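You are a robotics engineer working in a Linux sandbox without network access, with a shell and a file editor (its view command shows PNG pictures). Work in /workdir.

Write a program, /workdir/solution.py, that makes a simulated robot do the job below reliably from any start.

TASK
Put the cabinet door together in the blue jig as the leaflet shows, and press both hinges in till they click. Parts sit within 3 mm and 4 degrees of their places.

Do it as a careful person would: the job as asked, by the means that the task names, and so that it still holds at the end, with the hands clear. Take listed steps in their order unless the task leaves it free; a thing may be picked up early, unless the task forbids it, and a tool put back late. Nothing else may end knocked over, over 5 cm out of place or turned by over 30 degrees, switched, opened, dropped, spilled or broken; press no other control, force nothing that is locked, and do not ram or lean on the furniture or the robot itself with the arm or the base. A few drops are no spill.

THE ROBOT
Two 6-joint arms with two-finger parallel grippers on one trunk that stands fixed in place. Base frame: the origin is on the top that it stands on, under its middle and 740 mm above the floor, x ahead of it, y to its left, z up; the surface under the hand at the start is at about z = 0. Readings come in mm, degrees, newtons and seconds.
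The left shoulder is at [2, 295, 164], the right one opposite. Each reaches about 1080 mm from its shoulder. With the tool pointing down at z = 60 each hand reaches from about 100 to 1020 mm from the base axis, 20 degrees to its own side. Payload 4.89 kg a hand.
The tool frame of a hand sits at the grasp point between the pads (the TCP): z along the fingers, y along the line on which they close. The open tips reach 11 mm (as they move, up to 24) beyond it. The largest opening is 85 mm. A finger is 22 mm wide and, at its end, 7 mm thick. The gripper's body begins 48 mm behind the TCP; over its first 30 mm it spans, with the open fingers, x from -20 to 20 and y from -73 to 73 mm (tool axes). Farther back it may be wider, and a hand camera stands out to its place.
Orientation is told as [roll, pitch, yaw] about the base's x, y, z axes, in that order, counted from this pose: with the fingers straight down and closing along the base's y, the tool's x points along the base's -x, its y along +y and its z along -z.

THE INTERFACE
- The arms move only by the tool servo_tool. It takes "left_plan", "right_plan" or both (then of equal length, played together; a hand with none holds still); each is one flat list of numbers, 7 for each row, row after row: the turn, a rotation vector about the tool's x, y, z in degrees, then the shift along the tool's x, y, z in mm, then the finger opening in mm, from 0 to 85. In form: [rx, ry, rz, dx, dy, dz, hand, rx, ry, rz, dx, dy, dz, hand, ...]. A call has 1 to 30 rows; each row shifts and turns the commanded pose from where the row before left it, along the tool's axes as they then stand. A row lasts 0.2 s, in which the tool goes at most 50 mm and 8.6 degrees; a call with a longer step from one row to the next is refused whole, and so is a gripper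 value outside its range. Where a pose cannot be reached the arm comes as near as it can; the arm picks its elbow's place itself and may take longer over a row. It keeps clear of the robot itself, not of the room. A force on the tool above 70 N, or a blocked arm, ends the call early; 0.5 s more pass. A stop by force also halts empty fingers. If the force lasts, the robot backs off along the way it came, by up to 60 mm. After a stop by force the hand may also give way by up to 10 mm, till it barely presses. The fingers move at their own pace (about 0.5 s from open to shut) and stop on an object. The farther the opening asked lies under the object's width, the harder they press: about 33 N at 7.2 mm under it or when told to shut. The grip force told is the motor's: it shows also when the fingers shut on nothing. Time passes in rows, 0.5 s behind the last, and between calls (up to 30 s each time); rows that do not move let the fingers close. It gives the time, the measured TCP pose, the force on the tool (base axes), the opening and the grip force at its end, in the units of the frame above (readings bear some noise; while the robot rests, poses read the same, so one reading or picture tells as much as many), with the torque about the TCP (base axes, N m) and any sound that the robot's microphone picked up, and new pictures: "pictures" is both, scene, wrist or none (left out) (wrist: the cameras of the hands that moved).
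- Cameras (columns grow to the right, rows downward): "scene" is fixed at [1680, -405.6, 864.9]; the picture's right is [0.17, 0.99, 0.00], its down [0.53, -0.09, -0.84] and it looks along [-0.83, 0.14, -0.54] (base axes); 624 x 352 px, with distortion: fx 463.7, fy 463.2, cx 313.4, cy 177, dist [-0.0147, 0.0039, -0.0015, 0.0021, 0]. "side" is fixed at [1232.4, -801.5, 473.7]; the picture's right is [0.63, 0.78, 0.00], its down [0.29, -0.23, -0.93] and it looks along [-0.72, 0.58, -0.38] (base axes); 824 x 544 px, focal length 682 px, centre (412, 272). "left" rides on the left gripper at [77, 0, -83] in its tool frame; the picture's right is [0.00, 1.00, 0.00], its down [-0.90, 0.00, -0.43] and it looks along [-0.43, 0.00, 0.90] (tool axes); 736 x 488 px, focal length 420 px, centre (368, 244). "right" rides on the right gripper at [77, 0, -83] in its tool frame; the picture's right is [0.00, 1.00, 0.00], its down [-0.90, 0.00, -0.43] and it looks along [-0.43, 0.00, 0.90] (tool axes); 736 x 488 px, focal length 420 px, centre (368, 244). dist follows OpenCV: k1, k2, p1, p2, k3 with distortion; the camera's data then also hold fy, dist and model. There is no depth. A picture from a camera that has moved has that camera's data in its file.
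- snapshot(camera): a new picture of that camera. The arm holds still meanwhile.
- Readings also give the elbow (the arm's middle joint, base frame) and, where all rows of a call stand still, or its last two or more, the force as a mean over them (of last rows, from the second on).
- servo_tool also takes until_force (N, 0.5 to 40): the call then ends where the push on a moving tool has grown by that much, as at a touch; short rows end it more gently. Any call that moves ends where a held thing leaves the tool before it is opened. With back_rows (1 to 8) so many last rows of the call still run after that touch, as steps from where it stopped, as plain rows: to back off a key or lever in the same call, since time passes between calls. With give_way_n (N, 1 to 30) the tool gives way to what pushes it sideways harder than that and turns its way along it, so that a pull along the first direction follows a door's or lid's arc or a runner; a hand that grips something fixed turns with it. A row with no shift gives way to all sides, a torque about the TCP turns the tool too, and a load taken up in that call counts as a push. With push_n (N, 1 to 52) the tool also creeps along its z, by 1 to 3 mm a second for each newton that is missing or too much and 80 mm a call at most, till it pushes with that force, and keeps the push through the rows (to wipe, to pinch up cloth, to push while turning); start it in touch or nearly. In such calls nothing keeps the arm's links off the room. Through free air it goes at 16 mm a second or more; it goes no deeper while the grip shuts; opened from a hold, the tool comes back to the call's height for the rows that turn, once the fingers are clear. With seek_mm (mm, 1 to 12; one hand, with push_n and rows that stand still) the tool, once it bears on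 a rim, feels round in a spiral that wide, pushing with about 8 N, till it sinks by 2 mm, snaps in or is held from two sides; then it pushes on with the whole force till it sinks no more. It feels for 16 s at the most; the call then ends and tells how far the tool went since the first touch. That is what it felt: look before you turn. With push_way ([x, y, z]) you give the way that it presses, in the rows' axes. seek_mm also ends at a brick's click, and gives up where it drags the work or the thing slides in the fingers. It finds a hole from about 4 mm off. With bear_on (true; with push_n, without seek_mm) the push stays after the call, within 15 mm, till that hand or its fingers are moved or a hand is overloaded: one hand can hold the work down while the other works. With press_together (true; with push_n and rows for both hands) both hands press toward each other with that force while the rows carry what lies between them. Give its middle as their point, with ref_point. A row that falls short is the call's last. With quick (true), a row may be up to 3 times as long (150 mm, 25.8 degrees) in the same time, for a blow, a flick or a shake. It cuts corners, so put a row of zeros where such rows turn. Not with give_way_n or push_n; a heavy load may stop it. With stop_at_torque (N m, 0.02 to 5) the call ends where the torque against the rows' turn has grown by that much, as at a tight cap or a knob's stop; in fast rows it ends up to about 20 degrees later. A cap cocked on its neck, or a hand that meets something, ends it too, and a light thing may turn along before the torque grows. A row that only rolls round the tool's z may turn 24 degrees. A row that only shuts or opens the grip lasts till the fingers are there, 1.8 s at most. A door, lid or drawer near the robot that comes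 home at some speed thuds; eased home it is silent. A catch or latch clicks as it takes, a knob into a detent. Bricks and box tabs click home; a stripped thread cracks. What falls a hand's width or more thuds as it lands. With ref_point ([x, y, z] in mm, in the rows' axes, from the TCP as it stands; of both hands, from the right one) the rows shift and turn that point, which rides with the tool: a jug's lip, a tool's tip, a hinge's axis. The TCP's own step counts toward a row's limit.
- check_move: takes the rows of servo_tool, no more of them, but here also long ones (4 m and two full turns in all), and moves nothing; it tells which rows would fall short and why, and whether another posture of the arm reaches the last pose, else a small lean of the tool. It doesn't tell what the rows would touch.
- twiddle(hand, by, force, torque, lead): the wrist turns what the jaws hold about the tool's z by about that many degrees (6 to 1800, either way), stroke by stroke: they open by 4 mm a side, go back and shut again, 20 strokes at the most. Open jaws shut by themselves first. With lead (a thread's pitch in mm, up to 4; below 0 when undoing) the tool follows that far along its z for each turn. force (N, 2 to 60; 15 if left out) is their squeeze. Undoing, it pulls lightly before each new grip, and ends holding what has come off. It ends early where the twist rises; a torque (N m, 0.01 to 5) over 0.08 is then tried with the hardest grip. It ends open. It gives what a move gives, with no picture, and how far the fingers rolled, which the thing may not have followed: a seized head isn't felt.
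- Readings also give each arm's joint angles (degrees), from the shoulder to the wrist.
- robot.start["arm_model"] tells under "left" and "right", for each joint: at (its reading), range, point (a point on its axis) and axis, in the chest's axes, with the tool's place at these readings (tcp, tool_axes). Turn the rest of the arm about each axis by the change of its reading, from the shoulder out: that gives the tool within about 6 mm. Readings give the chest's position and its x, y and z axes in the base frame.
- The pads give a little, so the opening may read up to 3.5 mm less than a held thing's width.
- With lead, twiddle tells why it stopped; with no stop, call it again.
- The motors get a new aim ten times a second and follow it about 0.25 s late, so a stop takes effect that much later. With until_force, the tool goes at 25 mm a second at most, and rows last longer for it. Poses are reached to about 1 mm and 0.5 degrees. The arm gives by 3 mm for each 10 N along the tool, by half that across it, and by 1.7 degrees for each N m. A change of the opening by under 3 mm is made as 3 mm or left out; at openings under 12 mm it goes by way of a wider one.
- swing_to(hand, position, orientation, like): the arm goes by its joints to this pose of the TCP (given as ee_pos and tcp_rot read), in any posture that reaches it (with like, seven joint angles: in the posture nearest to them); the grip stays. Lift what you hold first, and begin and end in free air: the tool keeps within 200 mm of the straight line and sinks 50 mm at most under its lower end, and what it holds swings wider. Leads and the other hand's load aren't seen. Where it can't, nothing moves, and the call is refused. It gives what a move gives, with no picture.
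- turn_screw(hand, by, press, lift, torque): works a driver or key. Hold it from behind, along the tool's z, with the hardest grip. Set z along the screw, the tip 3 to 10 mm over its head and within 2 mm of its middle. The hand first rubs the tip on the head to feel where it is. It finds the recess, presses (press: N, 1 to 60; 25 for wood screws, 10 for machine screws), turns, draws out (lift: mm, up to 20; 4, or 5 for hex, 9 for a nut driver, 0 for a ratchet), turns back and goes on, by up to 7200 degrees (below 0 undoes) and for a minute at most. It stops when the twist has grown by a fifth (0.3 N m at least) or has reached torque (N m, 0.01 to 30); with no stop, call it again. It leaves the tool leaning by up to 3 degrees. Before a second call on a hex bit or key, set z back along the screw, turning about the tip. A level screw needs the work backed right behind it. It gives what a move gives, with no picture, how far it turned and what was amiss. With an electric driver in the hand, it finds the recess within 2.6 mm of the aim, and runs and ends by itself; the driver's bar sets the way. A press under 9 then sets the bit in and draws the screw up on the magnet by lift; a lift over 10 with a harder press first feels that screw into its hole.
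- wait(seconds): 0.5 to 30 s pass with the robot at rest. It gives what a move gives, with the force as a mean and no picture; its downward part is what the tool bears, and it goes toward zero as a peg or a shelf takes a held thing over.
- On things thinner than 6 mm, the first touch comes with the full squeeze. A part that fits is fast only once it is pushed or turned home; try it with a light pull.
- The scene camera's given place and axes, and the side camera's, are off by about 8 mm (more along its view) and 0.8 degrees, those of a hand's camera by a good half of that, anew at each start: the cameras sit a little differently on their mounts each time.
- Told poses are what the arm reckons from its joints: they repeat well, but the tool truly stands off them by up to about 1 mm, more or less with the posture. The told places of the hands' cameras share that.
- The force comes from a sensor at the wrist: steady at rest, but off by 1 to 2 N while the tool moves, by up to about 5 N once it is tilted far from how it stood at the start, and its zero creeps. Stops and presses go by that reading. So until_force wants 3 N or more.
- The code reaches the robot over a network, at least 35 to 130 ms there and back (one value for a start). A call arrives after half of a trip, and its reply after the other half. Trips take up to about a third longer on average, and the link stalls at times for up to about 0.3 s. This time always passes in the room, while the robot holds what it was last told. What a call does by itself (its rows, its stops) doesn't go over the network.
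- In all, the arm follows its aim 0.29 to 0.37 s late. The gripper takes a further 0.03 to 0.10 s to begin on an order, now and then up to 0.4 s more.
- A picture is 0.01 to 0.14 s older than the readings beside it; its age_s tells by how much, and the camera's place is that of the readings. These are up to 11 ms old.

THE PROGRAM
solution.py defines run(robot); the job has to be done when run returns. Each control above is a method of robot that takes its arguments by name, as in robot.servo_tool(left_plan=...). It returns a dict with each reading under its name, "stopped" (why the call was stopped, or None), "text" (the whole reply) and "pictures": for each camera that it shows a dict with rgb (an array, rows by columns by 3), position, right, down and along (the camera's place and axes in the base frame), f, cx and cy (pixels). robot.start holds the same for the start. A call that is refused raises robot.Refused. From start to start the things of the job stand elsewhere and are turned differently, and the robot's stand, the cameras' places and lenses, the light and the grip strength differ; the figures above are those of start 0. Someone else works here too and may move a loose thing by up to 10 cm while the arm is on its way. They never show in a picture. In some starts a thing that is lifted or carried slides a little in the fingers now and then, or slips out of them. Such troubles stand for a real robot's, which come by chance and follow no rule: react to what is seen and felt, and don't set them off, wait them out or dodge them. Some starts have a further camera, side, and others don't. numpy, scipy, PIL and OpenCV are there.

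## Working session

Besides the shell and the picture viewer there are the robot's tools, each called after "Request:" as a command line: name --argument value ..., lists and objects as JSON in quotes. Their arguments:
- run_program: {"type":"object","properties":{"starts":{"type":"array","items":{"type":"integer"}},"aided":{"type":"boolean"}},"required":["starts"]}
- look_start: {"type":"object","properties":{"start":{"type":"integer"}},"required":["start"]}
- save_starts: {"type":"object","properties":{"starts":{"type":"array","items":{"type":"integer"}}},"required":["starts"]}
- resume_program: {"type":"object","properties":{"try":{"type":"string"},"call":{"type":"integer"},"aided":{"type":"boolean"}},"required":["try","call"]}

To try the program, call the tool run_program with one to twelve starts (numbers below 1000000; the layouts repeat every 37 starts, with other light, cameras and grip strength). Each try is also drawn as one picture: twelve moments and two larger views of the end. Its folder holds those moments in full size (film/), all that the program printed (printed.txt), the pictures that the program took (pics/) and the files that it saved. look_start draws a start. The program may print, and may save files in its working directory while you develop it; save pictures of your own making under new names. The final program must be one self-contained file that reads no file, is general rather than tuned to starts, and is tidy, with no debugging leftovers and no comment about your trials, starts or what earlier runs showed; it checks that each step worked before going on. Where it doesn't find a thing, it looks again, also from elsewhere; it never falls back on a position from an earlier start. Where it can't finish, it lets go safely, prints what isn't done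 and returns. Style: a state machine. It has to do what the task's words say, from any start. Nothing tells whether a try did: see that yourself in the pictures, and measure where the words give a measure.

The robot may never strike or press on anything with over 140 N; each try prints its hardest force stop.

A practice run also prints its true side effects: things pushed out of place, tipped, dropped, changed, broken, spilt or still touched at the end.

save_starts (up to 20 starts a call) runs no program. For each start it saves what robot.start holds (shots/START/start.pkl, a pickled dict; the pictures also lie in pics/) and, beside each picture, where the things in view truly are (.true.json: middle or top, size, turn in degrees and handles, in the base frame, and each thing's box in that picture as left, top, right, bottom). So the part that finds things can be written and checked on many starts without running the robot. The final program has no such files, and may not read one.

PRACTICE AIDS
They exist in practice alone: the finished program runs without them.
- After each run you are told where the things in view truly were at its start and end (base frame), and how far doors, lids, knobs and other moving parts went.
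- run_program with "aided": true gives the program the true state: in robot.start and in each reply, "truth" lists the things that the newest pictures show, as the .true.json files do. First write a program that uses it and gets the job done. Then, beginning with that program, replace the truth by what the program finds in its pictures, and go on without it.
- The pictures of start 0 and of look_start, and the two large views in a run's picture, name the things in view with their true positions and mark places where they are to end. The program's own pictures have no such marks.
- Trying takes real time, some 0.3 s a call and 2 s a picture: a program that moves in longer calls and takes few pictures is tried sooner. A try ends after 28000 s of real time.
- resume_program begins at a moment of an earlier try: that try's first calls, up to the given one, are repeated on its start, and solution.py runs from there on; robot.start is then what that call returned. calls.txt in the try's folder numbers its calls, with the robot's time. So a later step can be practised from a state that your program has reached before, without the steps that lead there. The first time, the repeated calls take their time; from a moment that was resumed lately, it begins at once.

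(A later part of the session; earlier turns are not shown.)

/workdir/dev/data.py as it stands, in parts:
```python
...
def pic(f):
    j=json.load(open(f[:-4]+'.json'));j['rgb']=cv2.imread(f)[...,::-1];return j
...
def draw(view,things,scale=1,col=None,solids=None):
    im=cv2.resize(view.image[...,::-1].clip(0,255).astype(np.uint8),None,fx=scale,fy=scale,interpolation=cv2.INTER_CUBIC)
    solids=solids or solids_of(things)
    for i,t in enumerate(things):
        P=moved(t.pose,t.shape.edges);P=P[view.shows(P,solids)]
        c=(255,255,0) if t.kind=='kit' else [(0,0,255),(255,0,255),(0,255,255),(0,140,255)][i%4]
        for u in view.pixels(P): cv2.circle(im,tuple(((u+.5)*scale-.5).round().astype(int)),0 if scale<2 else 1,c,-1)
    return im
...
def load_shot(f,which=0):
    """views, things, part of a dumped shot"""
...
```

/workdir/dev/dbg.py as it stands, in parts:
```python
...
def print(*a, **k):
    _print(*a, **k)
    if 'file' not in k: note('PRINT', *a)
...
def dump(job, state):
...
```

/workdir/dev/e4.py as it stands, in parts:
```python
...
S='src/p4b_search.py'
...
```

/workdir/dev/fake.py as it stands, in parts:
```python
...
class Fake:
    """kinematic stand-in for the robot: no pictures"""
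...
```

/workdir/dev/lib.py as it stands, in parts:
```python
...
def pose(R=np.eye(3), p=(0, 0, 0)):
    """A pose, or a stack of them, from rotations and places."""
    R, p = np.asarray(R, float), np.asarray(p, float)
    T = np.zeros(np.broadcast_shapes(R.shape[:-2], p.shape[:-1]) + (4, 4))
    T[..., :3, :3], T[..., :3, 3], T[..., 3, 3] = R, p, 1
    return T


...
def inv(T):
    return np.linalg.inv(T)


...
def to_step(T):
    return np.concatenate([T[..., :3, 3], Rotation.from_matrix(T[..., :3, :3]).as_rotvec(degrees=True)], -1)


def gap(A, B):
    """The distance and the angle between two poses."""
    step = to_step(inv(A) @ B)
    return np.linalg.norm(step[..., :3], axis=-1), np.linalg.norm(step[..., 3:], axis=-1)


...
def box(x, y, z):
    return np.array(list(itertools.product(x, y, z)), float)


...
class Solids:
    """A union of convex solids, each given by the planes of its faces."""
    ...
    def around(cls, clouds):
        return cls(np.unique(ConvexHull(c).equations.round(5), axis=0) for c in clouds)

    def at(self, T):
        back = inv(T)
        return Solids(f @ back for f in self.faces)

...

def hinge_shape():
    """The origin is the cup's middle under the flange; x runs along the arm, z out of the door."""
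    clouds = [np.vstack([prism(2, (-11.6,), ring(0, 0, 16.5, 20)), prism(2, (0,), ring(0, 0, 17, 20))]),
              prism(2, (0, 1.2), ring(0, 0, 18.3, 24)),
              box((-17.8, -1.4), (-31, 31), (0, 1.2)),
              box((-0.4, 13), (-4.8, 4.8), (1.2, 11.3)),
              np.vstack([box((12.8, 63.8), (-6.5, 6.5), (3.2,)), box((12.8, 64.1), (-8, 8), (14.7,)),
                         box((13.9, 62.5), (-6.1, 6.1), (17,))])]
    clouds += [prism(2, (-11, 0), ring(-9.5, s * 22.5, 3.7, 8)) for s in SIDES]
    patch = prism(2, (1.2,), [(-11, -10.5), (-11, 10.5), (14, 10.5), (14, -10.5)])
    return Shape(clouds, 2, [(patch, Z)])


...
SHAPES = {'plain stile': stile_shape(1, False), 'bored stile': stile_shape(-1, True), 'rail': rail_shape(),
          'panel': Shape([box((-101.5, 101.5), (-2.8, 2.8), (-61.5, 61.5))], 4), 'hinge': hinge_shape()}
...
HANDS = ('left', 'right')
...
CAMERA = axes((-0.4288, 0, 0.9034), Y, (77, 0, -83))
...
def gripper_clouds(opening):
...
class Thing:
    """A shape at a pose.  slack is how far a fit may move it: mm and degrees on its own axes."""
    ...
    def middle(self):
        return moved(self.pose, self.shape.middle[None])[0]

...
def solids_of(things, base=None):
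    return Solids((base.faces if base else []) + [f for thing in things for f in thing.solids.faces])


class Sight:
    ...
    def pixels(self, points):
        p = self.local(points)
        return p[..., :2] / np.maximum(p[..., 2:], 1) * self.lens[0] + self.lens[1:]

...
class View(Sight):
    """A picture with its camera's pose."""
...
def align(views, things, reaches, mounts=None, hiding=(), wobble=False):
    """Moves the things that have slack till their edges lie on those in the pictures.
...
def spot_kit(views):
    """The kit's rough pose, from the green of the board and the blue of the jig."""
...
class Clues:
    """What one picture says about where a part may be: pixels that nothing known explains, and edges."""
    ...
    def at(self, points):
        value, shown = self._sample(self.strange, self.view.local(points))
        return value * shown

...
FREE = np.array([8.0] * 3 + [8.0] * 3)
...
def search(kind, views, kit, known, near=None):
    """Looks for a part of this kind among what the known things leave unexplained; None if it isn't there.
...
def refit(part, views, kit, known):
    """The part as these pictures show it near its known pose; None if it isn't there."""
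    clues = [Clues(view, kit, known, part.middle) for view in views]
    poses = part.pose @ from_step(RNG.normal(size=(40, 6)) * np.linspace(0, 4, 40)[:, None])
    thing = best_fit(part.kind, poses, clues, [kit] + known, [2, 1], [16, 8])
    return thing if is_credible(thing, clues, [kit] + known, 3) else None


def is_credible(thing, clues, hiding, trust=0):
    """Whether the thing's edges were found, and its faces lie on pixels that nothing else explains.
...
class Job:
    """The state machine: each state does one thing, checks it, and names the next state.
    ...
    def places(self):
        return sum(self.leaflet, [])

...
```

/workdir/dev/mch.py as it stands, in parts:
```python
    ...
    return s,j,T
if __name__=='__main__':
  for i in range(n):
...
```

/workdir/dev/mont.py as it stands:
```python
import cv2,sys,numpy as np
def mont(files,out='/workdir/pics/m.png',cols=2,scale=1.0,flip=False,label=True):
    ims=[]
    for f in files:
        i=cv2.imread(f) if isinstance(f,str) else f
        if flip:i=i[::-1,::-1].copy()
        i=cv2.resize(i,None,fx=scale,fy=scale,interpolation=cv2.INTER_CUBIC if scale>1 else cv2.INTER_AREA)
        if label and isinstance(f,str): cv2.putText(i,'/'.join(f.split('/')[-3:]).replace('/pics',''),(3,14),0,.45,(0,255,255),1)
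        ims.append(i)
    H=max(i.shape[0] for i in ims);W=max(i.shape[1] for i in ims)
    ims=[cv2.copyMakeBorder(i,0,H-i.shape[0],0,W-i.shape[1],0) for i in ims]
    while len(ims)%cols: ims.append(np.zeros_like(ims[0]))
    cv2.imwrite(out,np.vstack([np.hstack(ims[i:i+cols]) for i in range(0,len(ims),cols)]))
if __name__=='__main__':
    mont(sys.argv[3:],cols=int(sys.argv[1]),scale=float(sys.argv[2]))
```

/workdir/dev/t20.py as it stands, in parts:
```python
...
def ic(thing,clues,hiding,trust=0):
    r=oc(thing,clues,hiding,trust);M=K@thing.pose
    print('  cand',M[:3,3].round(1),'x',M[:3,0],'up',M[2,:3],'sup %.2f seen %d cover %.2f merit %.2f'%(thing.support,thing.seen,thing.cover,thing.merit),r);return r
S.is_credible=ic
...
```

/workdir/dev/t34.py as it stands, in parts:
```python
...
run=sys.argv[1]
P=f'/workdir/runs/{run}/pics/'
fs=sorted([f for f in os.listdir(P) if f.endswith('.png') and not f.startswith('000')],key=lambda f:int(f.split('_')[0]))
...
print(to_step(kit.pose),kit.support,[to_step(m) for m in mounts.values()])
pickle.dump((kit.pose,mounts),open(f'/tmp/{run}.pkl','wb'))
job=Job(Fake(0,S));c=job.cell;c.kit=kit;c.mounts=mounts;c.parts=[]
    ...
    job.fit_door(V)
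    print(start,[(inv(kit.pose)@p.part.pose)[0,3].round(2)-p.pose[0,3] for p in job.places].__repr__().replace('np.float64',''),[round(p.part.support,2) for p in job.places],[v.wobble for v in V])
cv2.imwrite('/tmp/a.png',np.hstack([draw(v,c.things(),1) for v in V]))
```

View /tmp/a.png

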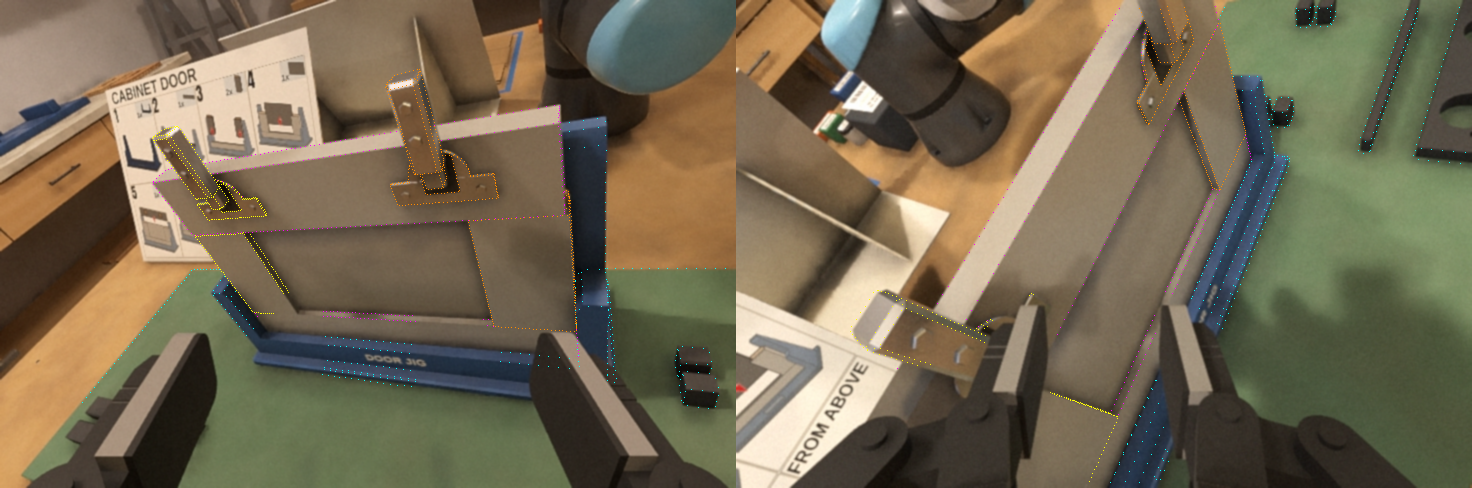

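```bash
cd /workdir; grep -H "^centred" runs/*/log.txt | cut -c1-120; ls runs/043_start96/pics | grep png | sort -n | awk -F_ '$1>400' | tr '\n' ' '; sed -n 1,212p src/p4b_search.py
```

```text
runs/024_start2/log.txt:centred -2.22 [ 0.8 -2.9 -2.3]
runs/024_start5/log.txt:centred -1.52 [ 1.8  0.1 -0.1]
runs/026_start19/log.txt:centred -1.76 [-0.1 -2.3 -2.2]
runs/026_start20/log.txt:centred -2.12 [ 0.7 -0.6 -0.6]
runs/028_start13/log.txt:centred -2.35 [ 0.8 -2.2 -0.8]
runs/028_start16/log.txt:centred -2.77 [-0.8 -2.  -0.3]
runs/028_start38/log.txt:centred -1.80 [ 0.8  2.  -0.7]
runs/028_start43/log.txt:centred -2.20 [ 1.4 -0.8  2.3]
runs/028_start44/log.txt:centred -3.34 [ 2.8 -1.  -0.1]
runs/028_start49/log.txt:centred -2.18 [ 2.9 -1.8 -0.6]
runs/031_start54/log.txt:centred -2.36 [-0.6 -1.   0.4]
runs/031_start59/log.txt:centred -2.78 [ 1.2 -0.9  1. ]
runs/031_start76/log.txt:centred -1.72 [ 0.2 -2.  -0.7]
runs/032_start78/log.txt:centred -2.83 [-0.5 -1.4 -0.2]
runs/032_start79/log.txt:centred -2.21 [2.1 0.1 1.3]
runs/032_start80/log.txt:centred -3.38 [ 1.9 -3.9 -0.4]
runs/032_start80/log.txt:centred 2.30 [ 0.5 -1.7 -0.9]
runs/032_start84/log.txt:centred -2.10 [ 2.6 -1.5  3.4]
runs/032_start90/log.txt:centred -3.49 [-0.5 -1.3 -0. ]
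runs/032_start97/log.txt:centred 14.20 [-0.3  1.3  0. ]
408_left.png 410_left.png 412_left.png 416_left.png 418_left.png 420_left.png 423_right.png 425_right.png 427_right.png 429_right.png 431_right.png 437_right.png 440_right.png 443_right.png 446_right.png 449_right.png 451_right.png 454_right.png 460_left.png 462_left.png 464_left.png 468_left.png 470_left.png 473_left.png 477_right.png 479_right.png 481_right.png 483_right.png 485_right.png 487_right.png 490_right.png 494_left.png 496_left.png 499_left.png 503_left.png 506_left.png 511_left.png 516_right.png 518_right.png 520_right.png 522_right.png 524_right.png 526_right.png 529_right.png 535_left.png 538_left.png 541_left.png 544_left.png 546_left.png 550_left.png 555_right.png 558_right.png 560_right.png 562_right.png 566_right.png 569_right.png 572_right.png 575_right.png 577_right.png 582_right.png 585_right.png 589_right.png 594_left.png 596_left.png 598_left.png 601_left.png 604_left.png 606_left.png 611_right.png 613_right.png 616_right.png 619_right.png 621_right.png 623_right.png 626_right.png 629_right.png 632_right.png 639_right.png 642_left.png 646_right.png 647_left.png 651_left.png 671_left.png 672_right.png 692_right.png 694_right.png 699_right.png 701_right.png 710_right.png 714_left.png 718_right.png 719_left.png 722_left.png 734_right.png 735_left.png 737_left.png 741_right.png 742_left.png 746_left.png 763_left.png 764_right.png 790_left.png 795_right.png 

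# ---------------------------------------------------------------- finding the parts

class Clues:
    """What one picture says about where a part may be: pixels that nothing known explains, and edges."""

    CELL = 4

    def __init__(self, view, kit, known, near=None):
        self.view = view
        self.range = view.pose[2, 3] - 30 if near is None else max(view.local(near)[2], 80)
        columns, rows = view.size // self.CELL
        grid = np.stack(np.meshgrid(np.arange(columns), np.arange(rows)), -1).reshape(-1, 2)
        rays, eye = view.rays((grid + 0.5) * self.CELL - 0.5), view.pose[:3, 3]
        depth, which = solids_of([kit] + known).hit(eye, rays)
        ground = np.where(which < 0, 3, np.append(KIT_COLOURS, 4)[np.minimum(which, len(KIT_COLOURS))])
        robot = view.robot_hit(rays)
        table = moved(inv(kit.pose), eye + rays * (-eye[2] / np.minimum(rays[:, 2:], -1e-6)))
        beyond = (abs(table[:, 0]) > 640) | (table[:, 1] < -330) | (table[:, 1] > np.where(table[:, 0] < 10, 175, 230))
        ground[(ground == 3) & beyond] = 4
        ground[robot < depth] = 4

        def spread_out(values):
            return cv2.resize(values.reshape(rows, columns), tuple(view.size), interpolation=cv2.INTER_NEAREST)

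        red, blue, light = view.tints()
        green = (red < -0.05) & (blue < -0.12) & (light > 3.8)
        if green.sum() < 500:
            red, blue, light = red + 0.17, blue + 0.29, light - 4.8
        else:
            red, blue, light = (c - np.median(c[green]) for c in (red, blue, light))
        unlike = [(np.hypot(red, blue) - 0.13) / 0.05, (0.3 - blue + red) / 0.15,
                  np.maximum((light + 0.1) / 0.15, np.minimum(red - blue - 0.15, light + 0.8) / 0.08),
                  (np.maximum(blue + 0.12, 0) * 0.85 + (0.39 - red) * 0.55 - 0.12) / 0.06, np.zeros_like(red)]
        self.strange = np.ones_like(red)
        for colour, measure in enumerate(unlike):
            near = cv2.dilate(spread_out((ground == colour).astype(np.uint8)), np.ones((5, 5))) > 0
            self.strange[near] = np.clip(measure[near], -1, self.strange[near])
        self.depth = spread_out(np.minimum(depth, robot).astype(np.float32))

        gx, gy = (cv2.Sobel(np.log(view.image + 12), cv2.CV_32F, *d) / 8 for d in ((1, 0), (0, 1)))
        grain = np.stack([(gy * gy - gx * gx).sum(2), -2 * (gx * gy).sum(2)], -1)
        power = np.linalg.norm(grain, axis=2, keepdims=True)
        self.grains = {0: grain / (power + 0.004)}

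    def grain(self, level):
        """The edges' doubled directions, blurred over 2 ** level pixels."""
        if level not in self.grains:
            self.grains[level] = cv2.GaussianBlur(self.grains[0], (0, 0), 2 ** level) * np.hypot(1, 0.7 * 2 ** level)
        return self.grains[level]

    def _sample(self, image, p):
        uv = p[..., :2] / np.maximum(p[..., 2:], 1) * self.view.lens[0] + self.view.lens[1:]
        depth, inside = lookup(self.depth, uv)
        return lookup(image, uv)[0], inside & (p[..., 2] < depth + 8) & (p[..., 2] > 25)

    def at(self, points):
        value, shown = self._sample(self.strange, self.view.local(points))
        return value * shown

    def merit(self, shape, poses, blur, count):
        """For each pose: how well the shape covers strange pixels, and its edges lie on edges."""
        merits = np.zeros(len(poses))
        middles = moved(poses, shape.middle[None])[:, 0]
        uv, distance = self.view.pixels(middles), self.view.local(middles)[:, 2]
        border = np.ptp(shape.corners, axis=0).max() / 2 * self.view.lens[0] / np.maximum(distance[:, None], 1)
        near = ((uv > -border) & (uv < self.view.size + border)).all(1) & (distance > 0)
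        if not near.any():
            return merits
        M = (inv(self.view.pose) @ poses[near]).astype(np.float32)
        turned = M[:, :3, :3].swapaxes(1, 2)
        p = moved(M, shape.skin[:count].astype(np.float32))
        facing = -(shape.normals[:count].astype(np.float32) @ turned * p).sum(2) / np.linalg.norm(p, axis=2)
        value, shown = self._sample(self.strange, p)
        nearness = np.minimum(self.range / np.maximum(p[..., 2], 1), 1.5) ** 2
        cover = (np.maximum(facing, 0) * nearness * value * shown).mean(1)

        some = shape.outline[:count]
        p, t = moved(M, shape.edges[some].astype(np.float32)), shape.tangents[some].astype(np.float32) @ turned
        front = np.minimum(*((shape.sides[some, k].astype(np.float32) @ turned * p).sum(2) for k in (0, 1))) < 0
        dx, dy = (t[..., k] - p[..., k] / np.maximum(p[..., 2], 1) * t[..., 2] for k in (0, 1))
        length = np.hypot(dx, dy) + 1e-6
        level = int(np.clip(np.round(np.log2(blur * self.view.lens[0] / np.median(distance[near]))), 0, 4))
        grain, shown = self._sample(self.grain(level), p)
        match = np.clip((grain[..., 0] * (dx * dx - dy * dy) + grain[..., 1] * 2 * dx * dy) / length ** 2, -0.2, 0.9)
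        merits[near] = 2.5 * cover + 2.5 * ((match - 0.15) * length * front * shown).mean(1)
        return merits


RESTS = {'plain stile': [(Z, 2), (-Z, 2), (Y, 1), (-Y, 1)],
         'bored stile': [(Z, 2), (-Z, 2), (Y, 1), (-Y, 1)],
         'panel': [(Z, 2), (Y, 2), (X, 1)],
         'rail': [(Y, 6), (X, 1), (-X, 1), (Z, 1), (Y + Z, 1), (Z - Y, 1)],
         'hinge': [(Z, 12), (-Z, 2), (Y, 1), (-Y, 1), (X, 1)]}      # a part's upward axis, and how usual it is
TWINS = {'plain stile': [turn(X, 180)], 'bored stile': [turn(X, 180), turn(Y, 180), turn(Z, 180)],
         'panel': [], 'rail': [turn(Z, 180)], 'hinge': []}           # turns that leave the outline nearly alike
FREE = np.array([8.0] * 3 + [8.0] * 3)


def guesses(kind, rests, clue, count):
    """Resting poses that put the part on strange pixels, along the edges there; and the points at those pixels."""
    shape, view = SHAPES[kind], clue.view
    rows, columns = np.nonzero(cv2.erode(clue.strange, np.ones((4, 4))) > 0.5)
    if not len(rows):
        return np.zeros((0, 4, 4)), np.zeros((0, 3))
    pixels = np.c_[columns, rows][RNG.integers(0, len(rows), count)]
    grain = lookup(clue.grain(3), pixels)[0]
    angle = np.arctan2(grain[:, 1], grain[:, 0]) / 2
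    drop, aside = (view.rays(uv) for uv in (pixels, pixels + np.c_[np.cos(angle), np.sin(angle)]))
    drop, aside = (rays / np.minimum(rays[:, 2:], -1e-3) for rays in (drop, aside))
    yaw = np.degrees(np.arctan2(*(aside - drop).T[1::-1])) + 90 * RNG.integers(0, 4, count)
    wild = RNG.random((count, 1)) ** 2 * (0.25 if 'stile' in kind else 1)
    ups, shares = map(np.array, zip(*rests))
    ups = ups[RNG.choice(len(ups), count, p=shares / shares.sum())]
    lean = from_step(RNG.normal(size=(count, 6)) * wild * [0, 0, 0, 22, 22, 25])
    poses = turn(Z, yaw) @ lean @ inv(axes(ups, np.where(ups[:, :1] == 0, X, Y)))
    floor = RNG.choice([0, 12, 12, 12], count) + RNG.exponential(12, count) * (RNG.random(count) < 0.4)
    poses[:, 2, 3] = floor - moved(poses, shape.corners[::3])[..., 2].min(1)
    spots = moved(poses, shape.skin[RNG.integers(0, len(shape.skin), (count, 3))])
    spots = spots[np.arange(count), spots[..., 2].argmax(1)]
    points = view.pose[:3, 3] + drop * (spots[:, 2:] - view.pose[2, 3])
    return shift(points - spots) @ poses, points


def distinct(poses, count):
    """The first poses that differ from each other."""
    chosen = []
    for T in poses:
        if len(chosen) < count and all(gap(T, U)[0] > 3 or gap(T, U)[1] > 4 for U in chosen):
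            chosen.append(T)
    return chosen


def best_fit(kind, poses, clues, hiding, spreads, keep, resting=True):
    """Brings rough poses to fit the pictures; gives the best as a thing."""
    shape, views = SHAPES[kind], [clue.view for clue in clues]
    lever = np.minimum(np.degrees(2.5 / np.sqrt(np.ptp(shape.corners, axis=0) ** 2 @ (1 - np.eye(3)))), 2)

    solids = solids_of(hiding, TABLE.at(hiding[0].pose))
    probes = np.vstack([shape.corners[RNG.permutation(len(shape.corners))[:30]], shape.skin[:20]])

    def merit(poses, spread, count=90):
        total = sum(clue.merit(shape, poses, 0.8 * spread[0], count) for clue in clues)
        if resting and len(poses) < 3000:
            points = moved(poses, probes)
            height = solids.near(points[:, 0], 320).distance(points).min(1)
            total -= 0.1 * np.maximum(-height - 1 - spread[0] / 2, 0) + 0.03 * np.maximum(height - 5 - spread[0], 0)
        return total

    def polished(T):
        thing = Thing(kind, T, FREE)
        align(views, [thing], [5, 4, 4, 3, 3, 2, 2], hiding=hiding)
        thing.merit = max(merit(thing.pose[None], [1.0], 600)[0], 0) ** 0.5 * thing.support
        return thing

    steps = [s * np.r_[1, 1, 1, lever] for s in spreads]
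    things = [polished(T) for T in distinct(climb(poses, merit, steps, keep), 4)]
    best = max(things, key=lambda thing: thing.merit)
    for twin in [np.eye(4)] + TWINS[kind]:
        shaken = best.pose @ twin @ from_step(RNG.normal(size=(12, 6)) * 2 * steps[-1])
        things += [polished(T) for T in [best.pose @ twin] + distinct(climb(shaken, merit, steps[-2:], [12, 6]), 2)]
    top = max(thing.merit for thing in things)
    return max((thing for thing in things if thing.merit >= 0.95 * top), key=lambda thing: thing.evidence)


def search(kind, views, kit, known, near=None):
    """Looks for a part of this kind among what the known things leave unexplained; None if it isn't there.

    Unless the first fit is a clear one, each way in which the part can rest is tried by itself.
    """
    clues, found = [Clues(view, kit, known, near) for view in views], []
    for rests in [RESTS[kind]] + [[rest] for rest in RESTS[kind]]:
        poses, points = map(np.concatenate, zip(*(guesses(kind, rests, clue, 32000 // len(clues)) for clue in clues)))
        votes, local = np.array([clue.at(points) for clue in clues]), moved(inv(kit.pose), points)
        good = (abs(local[:, 0]) < 620) & (abs(local[:, 1] + 30) < 250)
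        if near is not None:
            good &= np.linalg.norm(points[:, :2] - near[:2], axis=1) < 280
        liking = votes.sum(0) + 2 * np.minimum(votes, 0).sum(0) + RNG.normal(size=len(points)) * 1.5
        poses = poses[good][np.argsort(-liking[good])[:8000]]
        if kind == 'panel':
            poses = np.concatenate([poses, [kit.pose @ PANEL_CLIPS]])
        if len(poses):
            thing = best_fit(kind, poses, clues, [kit] + known, [7, 4, 2, 1], [120, 50, 20, 10])
            found += [thing] * bool(is_credible(thing, clues, [kit] + known))
            if found and found[-1].support > 0.78:
                break
    return max(found, key=lambda thing: thing.merit, default=None)


def refit(part, views, kit, known):
    """The part as these pictures show it near its known pose; None if it isn't there."""
    clues = [Clues(view, kit, known, part.middle) for view in views]
    poses = part.pose @ from_step(RNG.normal(size=(40, 6)) * np.linspace(0, 4, 40)[:, None])
    thing = best_fit(part.kind, poses, clues, [kit] + known, [2, 1], [16, 8])
    return thing if is_credible(thing, clues, [kit] + known, 3) else None


def is_credible(thing, clues, hiding, trust=0):
    """Whether the thing's edges were found, and its faces lie on pixels that nothing else explains.

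    trust counts as so many such pixels, for a thing that is expected there.
    """
    points, normals = moved(thing.pose, thing.shape.skin), thing.shape.normals @ thing.pose[:3, :3].T
    solids, votes = solids_of([thing] + hiding), []
    for clue in clues:
        facing = (normals * unit(clue.view.pose[:3, 3] - points)).sum(1)
        votes.append(clue.at(points) * clue.view.shows(points, solids) * facing ** 2)
    thing.cover = (np.maximum(votes, 0).sum() + trust) / max(np.abs(votes).sum() + trust, 2)
    return thing.seen > 60 and thing.support > 0.62 and thing.cover > (0.5 if thing.kind == 'hinge' else 0.72)
```

```bash
cd /workdir; python3 - <<'EOF'
import cv2,numpy as np
P='/workdir/runs/043_start96/pics/'
N=['437','440','443','446','449','451','454','487','490','526','529','566','569','572','575','577','582','585','589','623']
ims=[]
for n in N:
    im=cv2.resize(cv2.imread(P+n+'_right.png'),(442,293),interpolation=cv2.INTER_AREA);cv2.putText(im,n,(5,25),0,.9,(0,255,255),2);ims.append(im)
cv2.imwrite('/tmp/a.png',np.vstack([np.hstack(ims[i:i+4]) for i in range(0,20,4)]))
EOF
```

```text
(no output)
```

View /tmp/a.png

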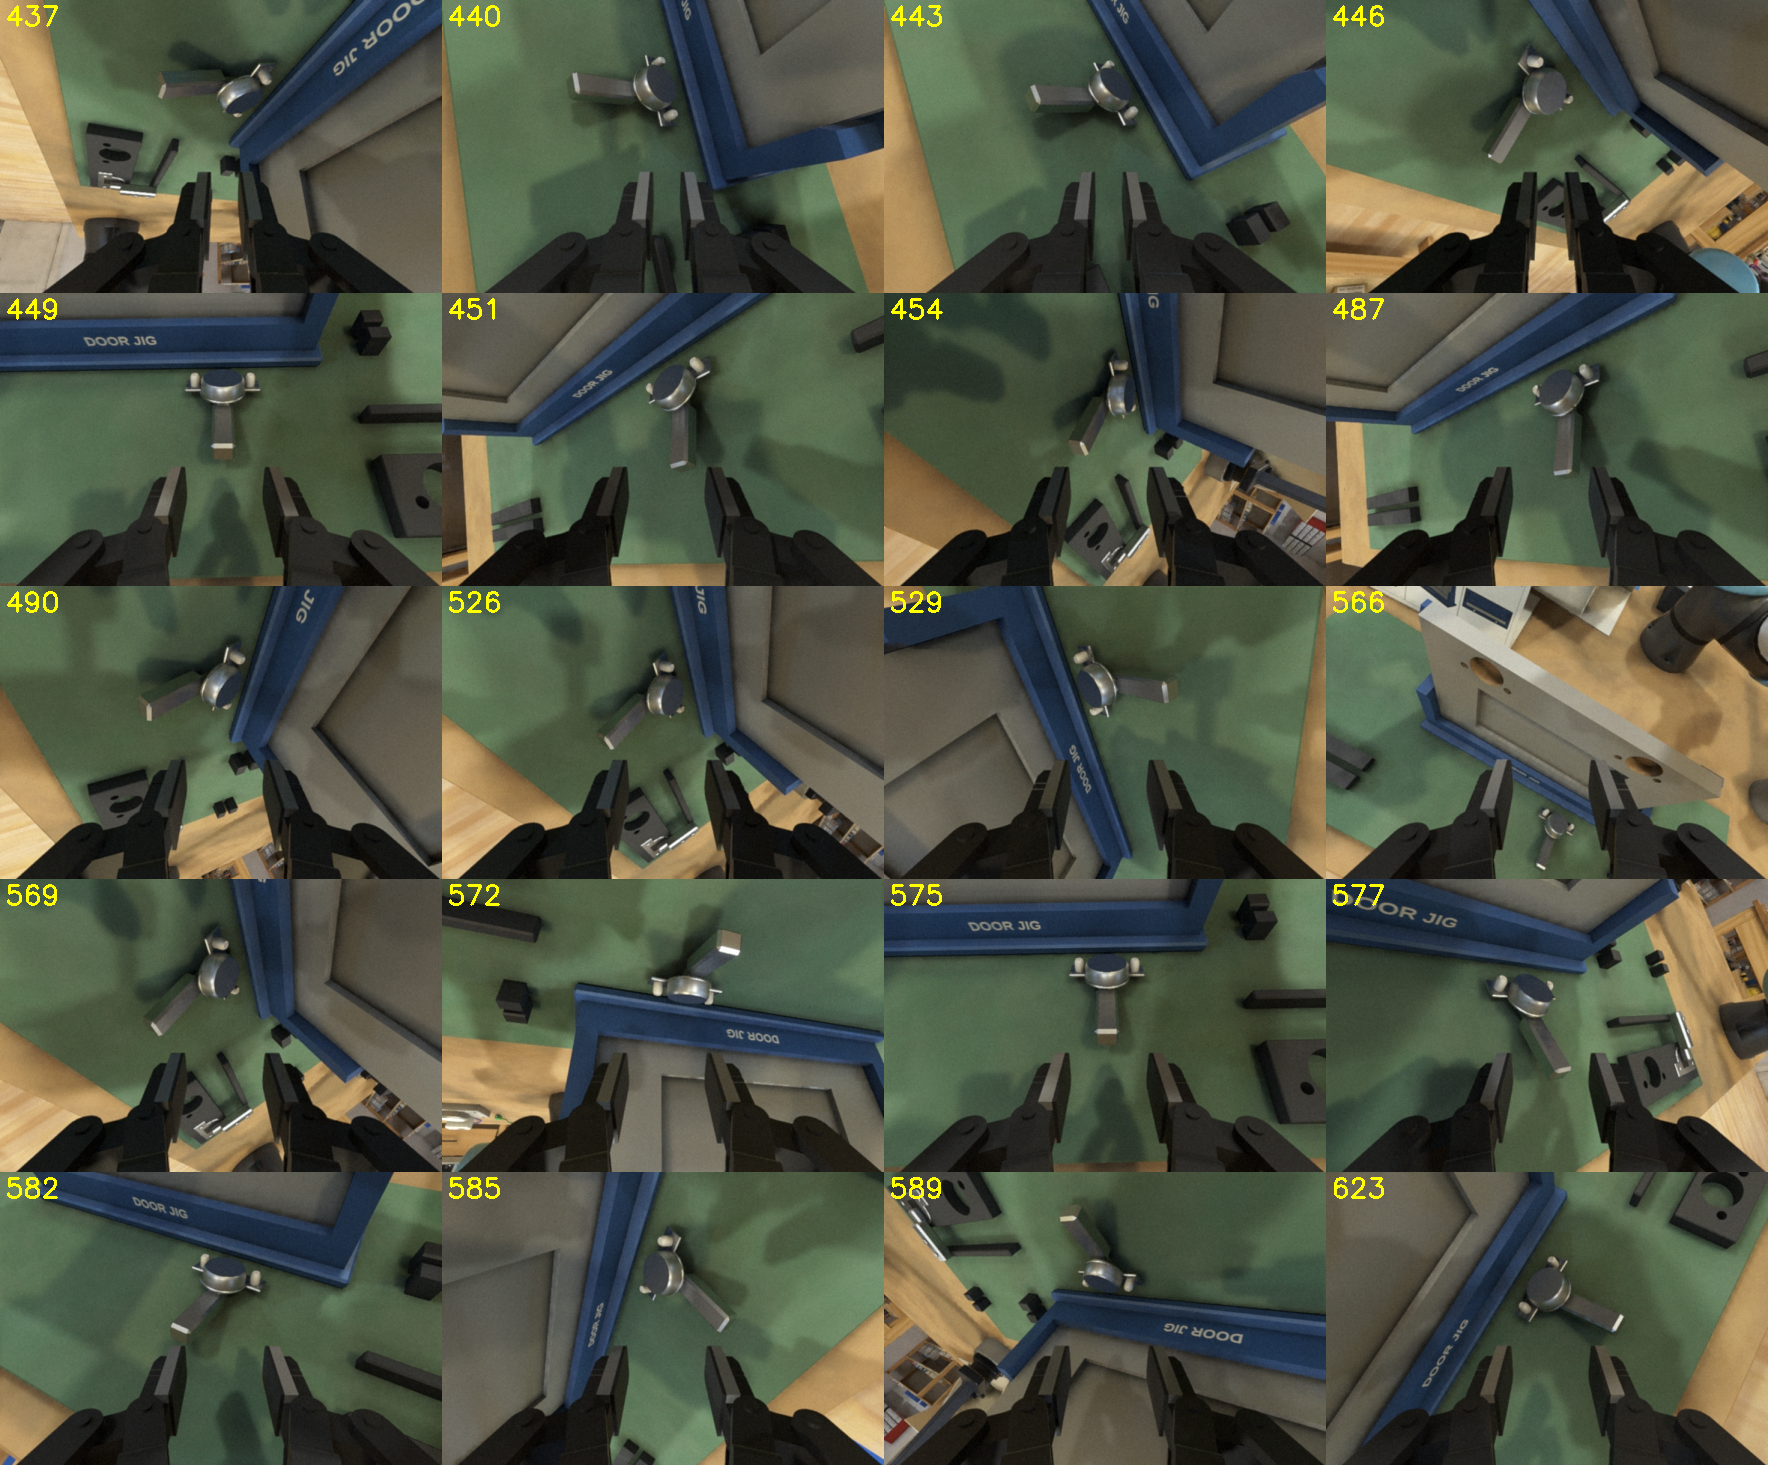

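```bash
cd /workdir/dev; cat > t35.py <<'EOF'
from data import *
run='043_start96'
P=f'/workdir/runs/{run}/pics/'
fs=sorted([f for f in os.listdir(P) if f.endswith('.png') and not f.startswith('000')],key=lambda f:int(f.split('_')[0]))
mounts={h:np.eye(4) for h in HANDS}
def view(f,op):
    h=f[:-4].split('_')[1]
    return View(pic(P+f),h,mounts[h],Solids.around(gripper_clouds(op)).at(inv(CAMERA@mounts[h])),None)
if os.path.exists(f'/tmp/{run}.pkl'):
    K,mounts=pickle.load(open(f'/tmp/{run}.pkl','rb'));kit=Thing('kit',K)
else:
    V=[view(f,85) for f in fs[:9]]
    kit=Thing('kit',spot_kit(V),np.array([30,30,2,.1,.1,3]))
    align(V,[kit],np.repeat([16,12,8,6,5,3,2],3),mounts,wobble=True);kit.slack=None
    print(to_step(kit.pose),kit.support,[to_step(m) for m in mounts.values()])
    pickle.dump((kit.pose,mounts),open(f'/tmp/{run}.pkl','wb'))
job=Job(Fake(0,S));known=[Thing(p.kind,kit.pose@p.pose) for p in job.places[:5]]
def V(*n): return [view('%d_right.png'%k,30 if k<447 else 64) for k in n]
if __name__=='__main__':
  h=search('hinge',V(449,451,454,487),kit,known,kit.pose[:3,:3]@[90,-20,20]+kit.pose[:3,3])
  if not h:
    S.is_credible0=S.is_credible;S.is_credible=lambda *a:S.is_credible0(*a) or True
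    h=search('hinge',V(449,451,454,487),kit,known,kit.pose[:3,:3]@[90,-20,20]+kit.pose[:3,3]);S.is_credible=S.is_credible0
  print(to_step(inv(kit.pose)@h.pose),h.pose[2,:3],h.support,h.cover);pickle.dump(h.pose,open('/tmp/h96.pkl','wb'))
  ims=[]
  for n in [(437,440),(443,446),(449,),(451,454),(487,490),(526,529),(569,572),(582,585)]:
    v=V(*n);clues=[Clues(x,kit,known,h.middle) for x in v]
    t=Thing('hinge',h.pose,FREE);align(v,[t],[5,4,4,3,3,2,2],hiding=[kit]+known);ok=is_credible(t,clues,[kit]+known,3)
    r=refit(h,v,kit,known)
    print(n,ok,'sup %.2f seen %d cover %.2f'%(t.support,t.seen,t.cover),to_step(inv(h.pose)@t.pose),r and to_step(inv(h.pose)@r.pose))
    if n[0] in(451,487,526):
      for x,cl in zip(v,clues):
        u=x.pixels(t.middle[None])[0].astype(int);im=draw(x,[t],3,solids=solids_of([t,kit]+known))
        ims.append(im[max(u[1]*3-290,0):,max(u[0]*3-290,0):][:580,:580])
  cv2.imwrite('/tmp/a.png',np.vstack([np.hstack(ims[:3]),np.hstack(ims[3:])]))
EOF
OMP_NUM_THREADS=1 python3 t35.py
```

```text
[ 533.83 -186.49    0.39   -0.02   -0.05  134.98] 0.8397616247768163 [array([-3.53,  3.13,  1.1 ,  0.18,  0.01, -0.2 ]), array([-1.55,  1.55, -4.04, -0.3 , -0.05, -0.04])]
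[  84.23  -24.42   22.45  114.82 -116.28   25.09] [ 0.39 -0.03 -0.92] 0.6237207765794942 0.8788395222136227
(437, 440) False sup 0.60 seen 565 cover 0.91 [-0.11  0.5  -0.05 -0.74  0.27 -0.12] None
(443, 446) True sup 0.70 seen 572 cover 0.87 [ 0.52 -0.01 -0.47 -1.65 -0.09  0.06] [ 0.52 -0.05 -0.43 -2.22 -0.08  0.  ]
(449,) False sup 0.59 seen 247 cover 0.99 [ 0.91 -0.01 -0.95 -1.23  1.53 -0.26] [ 0.92 -0.14 -0.95 -1.32  1.59 -0.95]
(451, 454) False sup 0.60 seen 553 cover 0.83 [-0.26  0.06  0.01 -0.53  0.11 -0.23] [-0.28 -0.39 -0.22 -2.99 -0.07 -0.26]
(487, 490) False sup 0.61 seen 566 cover 0.85 [-0.6  -0.06  0.2  -0.41  0.31  0.18] None
(526, 529) False sup 0.58 seen 567 cover 0.88 [-0.42 -0.22  0.1  -1.96  0.86  0.37] None
(569, 572) True sup 0.68 seen 543 cover 0.83 [ 0.43  0.22 -0.39 -1.96  0.28 -0.33] [ 0.44  0.18 -0.46 -2.36  0.23 -0.34]
(582, 585) False sup 0.62 seen 585 cover 0.93 [ 0.53 -0.58 -0.67 -1.02  2.33 -0.97] [ 1.53 -1.15 -1.37 -0.95  2.63 -1.07]
```

View /tmp/a.png

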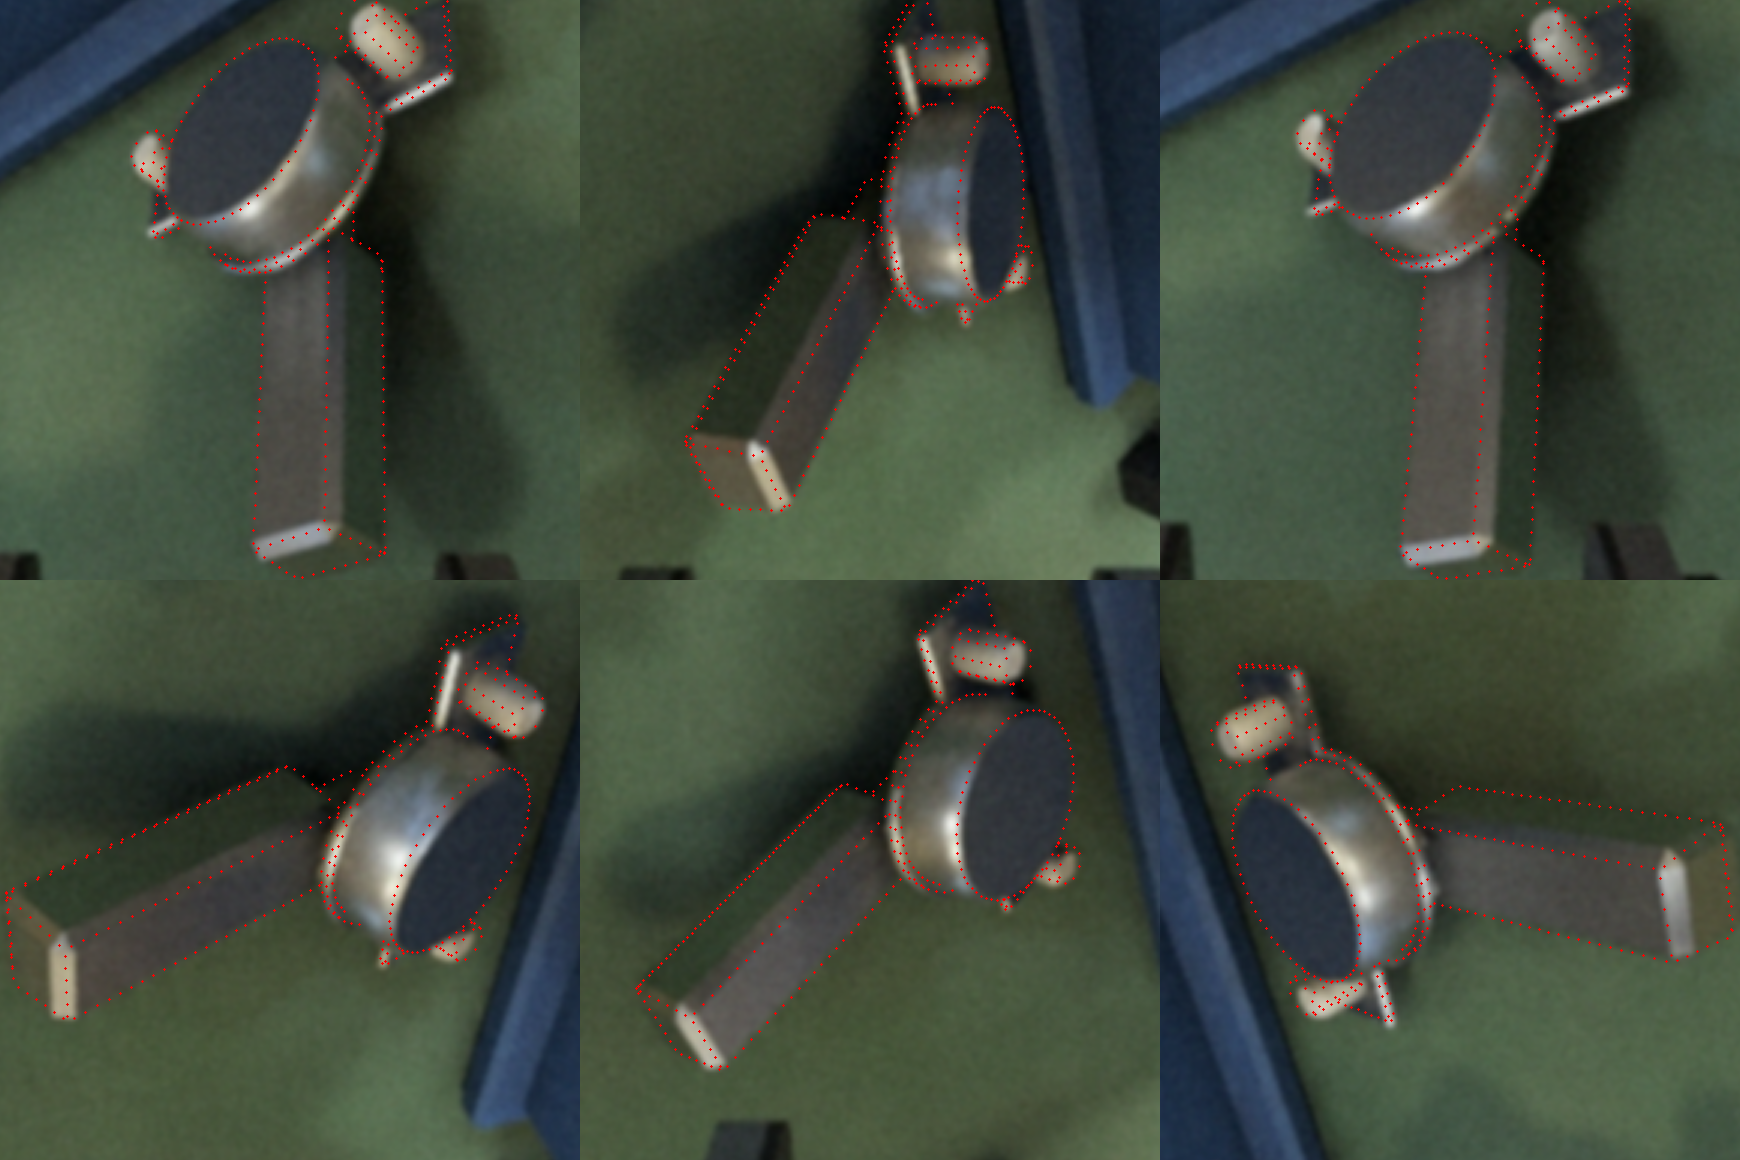

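```bash
cd /workdir/dev; cat > t36.py <<'EOF'
from t35 import *
import inspect
src=inspect.getsource(S.hinge_shape)
old="""np.vstack([box((12.8, 63.8), (-6.5, 6.5), (3.2,)), box((12.8, 64.1), (-8, 8), (14.7,)),
                         box((13.9, 62.5), (-6.1, 6.1), (17,))])]"""
assert old in src
VAR={'now':old,
 'cham':"np.vstack([box((12.8, 64.1), (-8, 8), (5, 14.7)), box((13.9, 62.5), (-6.1, 6.1), (3, 17))])]",
 'cham2':"np.vstack([box((12.8, 64.1), (-8, 8), (4.2, 14.7)), box((13.9, 62.5), (-6.1, 6.1), (2.2, 17))])]",
 'box':"np.vstack([box((12.8, 64.1), (-8, 8), (3.2, 14.7)), box((13.9, 62.5), (-6.1, 6.1), (17,))])]",
 'box4':"np.vstack([box((12.8, 64.1), (-8, 8), (4, 14.7)), box((13.9, 62.5), (-6.1, 6.1), (17,))])]"}
H=pickle.load(open('/tmp/h96.pkl','rb'))
cases=[(V(*n),[kit]+known,H,'flip') for n in [(437,440),(443,446),(451,454),(487,490),(526,529),(569,572),(582,585)]]
for f in sorted(glob.glob('/workdir/runs/032_start[78]*/d*_locate.pkl')+glob.glob('/workdir/runs/032_start7*/d*_measure.pkl')):
    p=pickle.load(open(f,'rb'))[2]
    if p and p[0]=='hinge':
        v,T,p=load_shot(f);cases.append((v,[t for t in T if t.pose is not None and not(t.kind=='hinge' and gap(t.pose,p.pose)[0]<25)],p.pose,f[-10:-4]))
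for name,code in VAR.items():
    ns=dict(vars(S));exec(src.replace(old,code),ns);S.SHAPES['hinge']=ns['hinge_shape']()
    R={}
    for v,hid,T,tag in cases:
        t=Thing('hinge',T,FREE);align(v,[t],[4,3,3,2,2],hiding=hid);R.setdefault(tag,[]).append((t.support,*gap(t.pose,T)))
    print(name,{k:(len(x),np.mean(x,0).round(3).tolist(),round(min(x)[0],2)) for k,x in R.items()})
EOF
OMP_NUM_THREADS=1 python3 t36.py | sed 's/np.float64//g'
```

```text
now {'flip': (7, [0.613, 0.375, 0.923], (0.57)), 'locate': (30, [0.871, 0.011, 0.013], (0.74)), 'easure': (16, [0.862, 0.01, 0.02], (0.81))}
cham {'flip': (7, [0.649, 0.445, 0.925], (0.61)), 'locate': (30, [0.882, 0.035, 0.081], (0.78)), 'easure': (16, [0.868, 0.048, 0.131], (0.81))}
cham2 {'flip': (7, [0.638, 0.39, 1.214], (0.59)), 'locate': (30, [0.877, 0.063, 0.142], (0.78)), 'easure': (16, [0.841, 0.108, 0.283], (0.78))}
box {'flip': (7, [0.572, 0.256, 1.833], (0.54)), 'locate': (30, [0.838, 0.057, 0.131], (0.73)), 'easure': (16, [0.832, 0.077, 0.159], (0.77))}
box4 {'flip': (7, [0.633, 0.441, 1.209], (0.59)), 'locate': (30, [0.876, 0.063, 0.15], (0.79)), 'easure': (16, [0.846, 0.047, 0.183], (0.78))}
```

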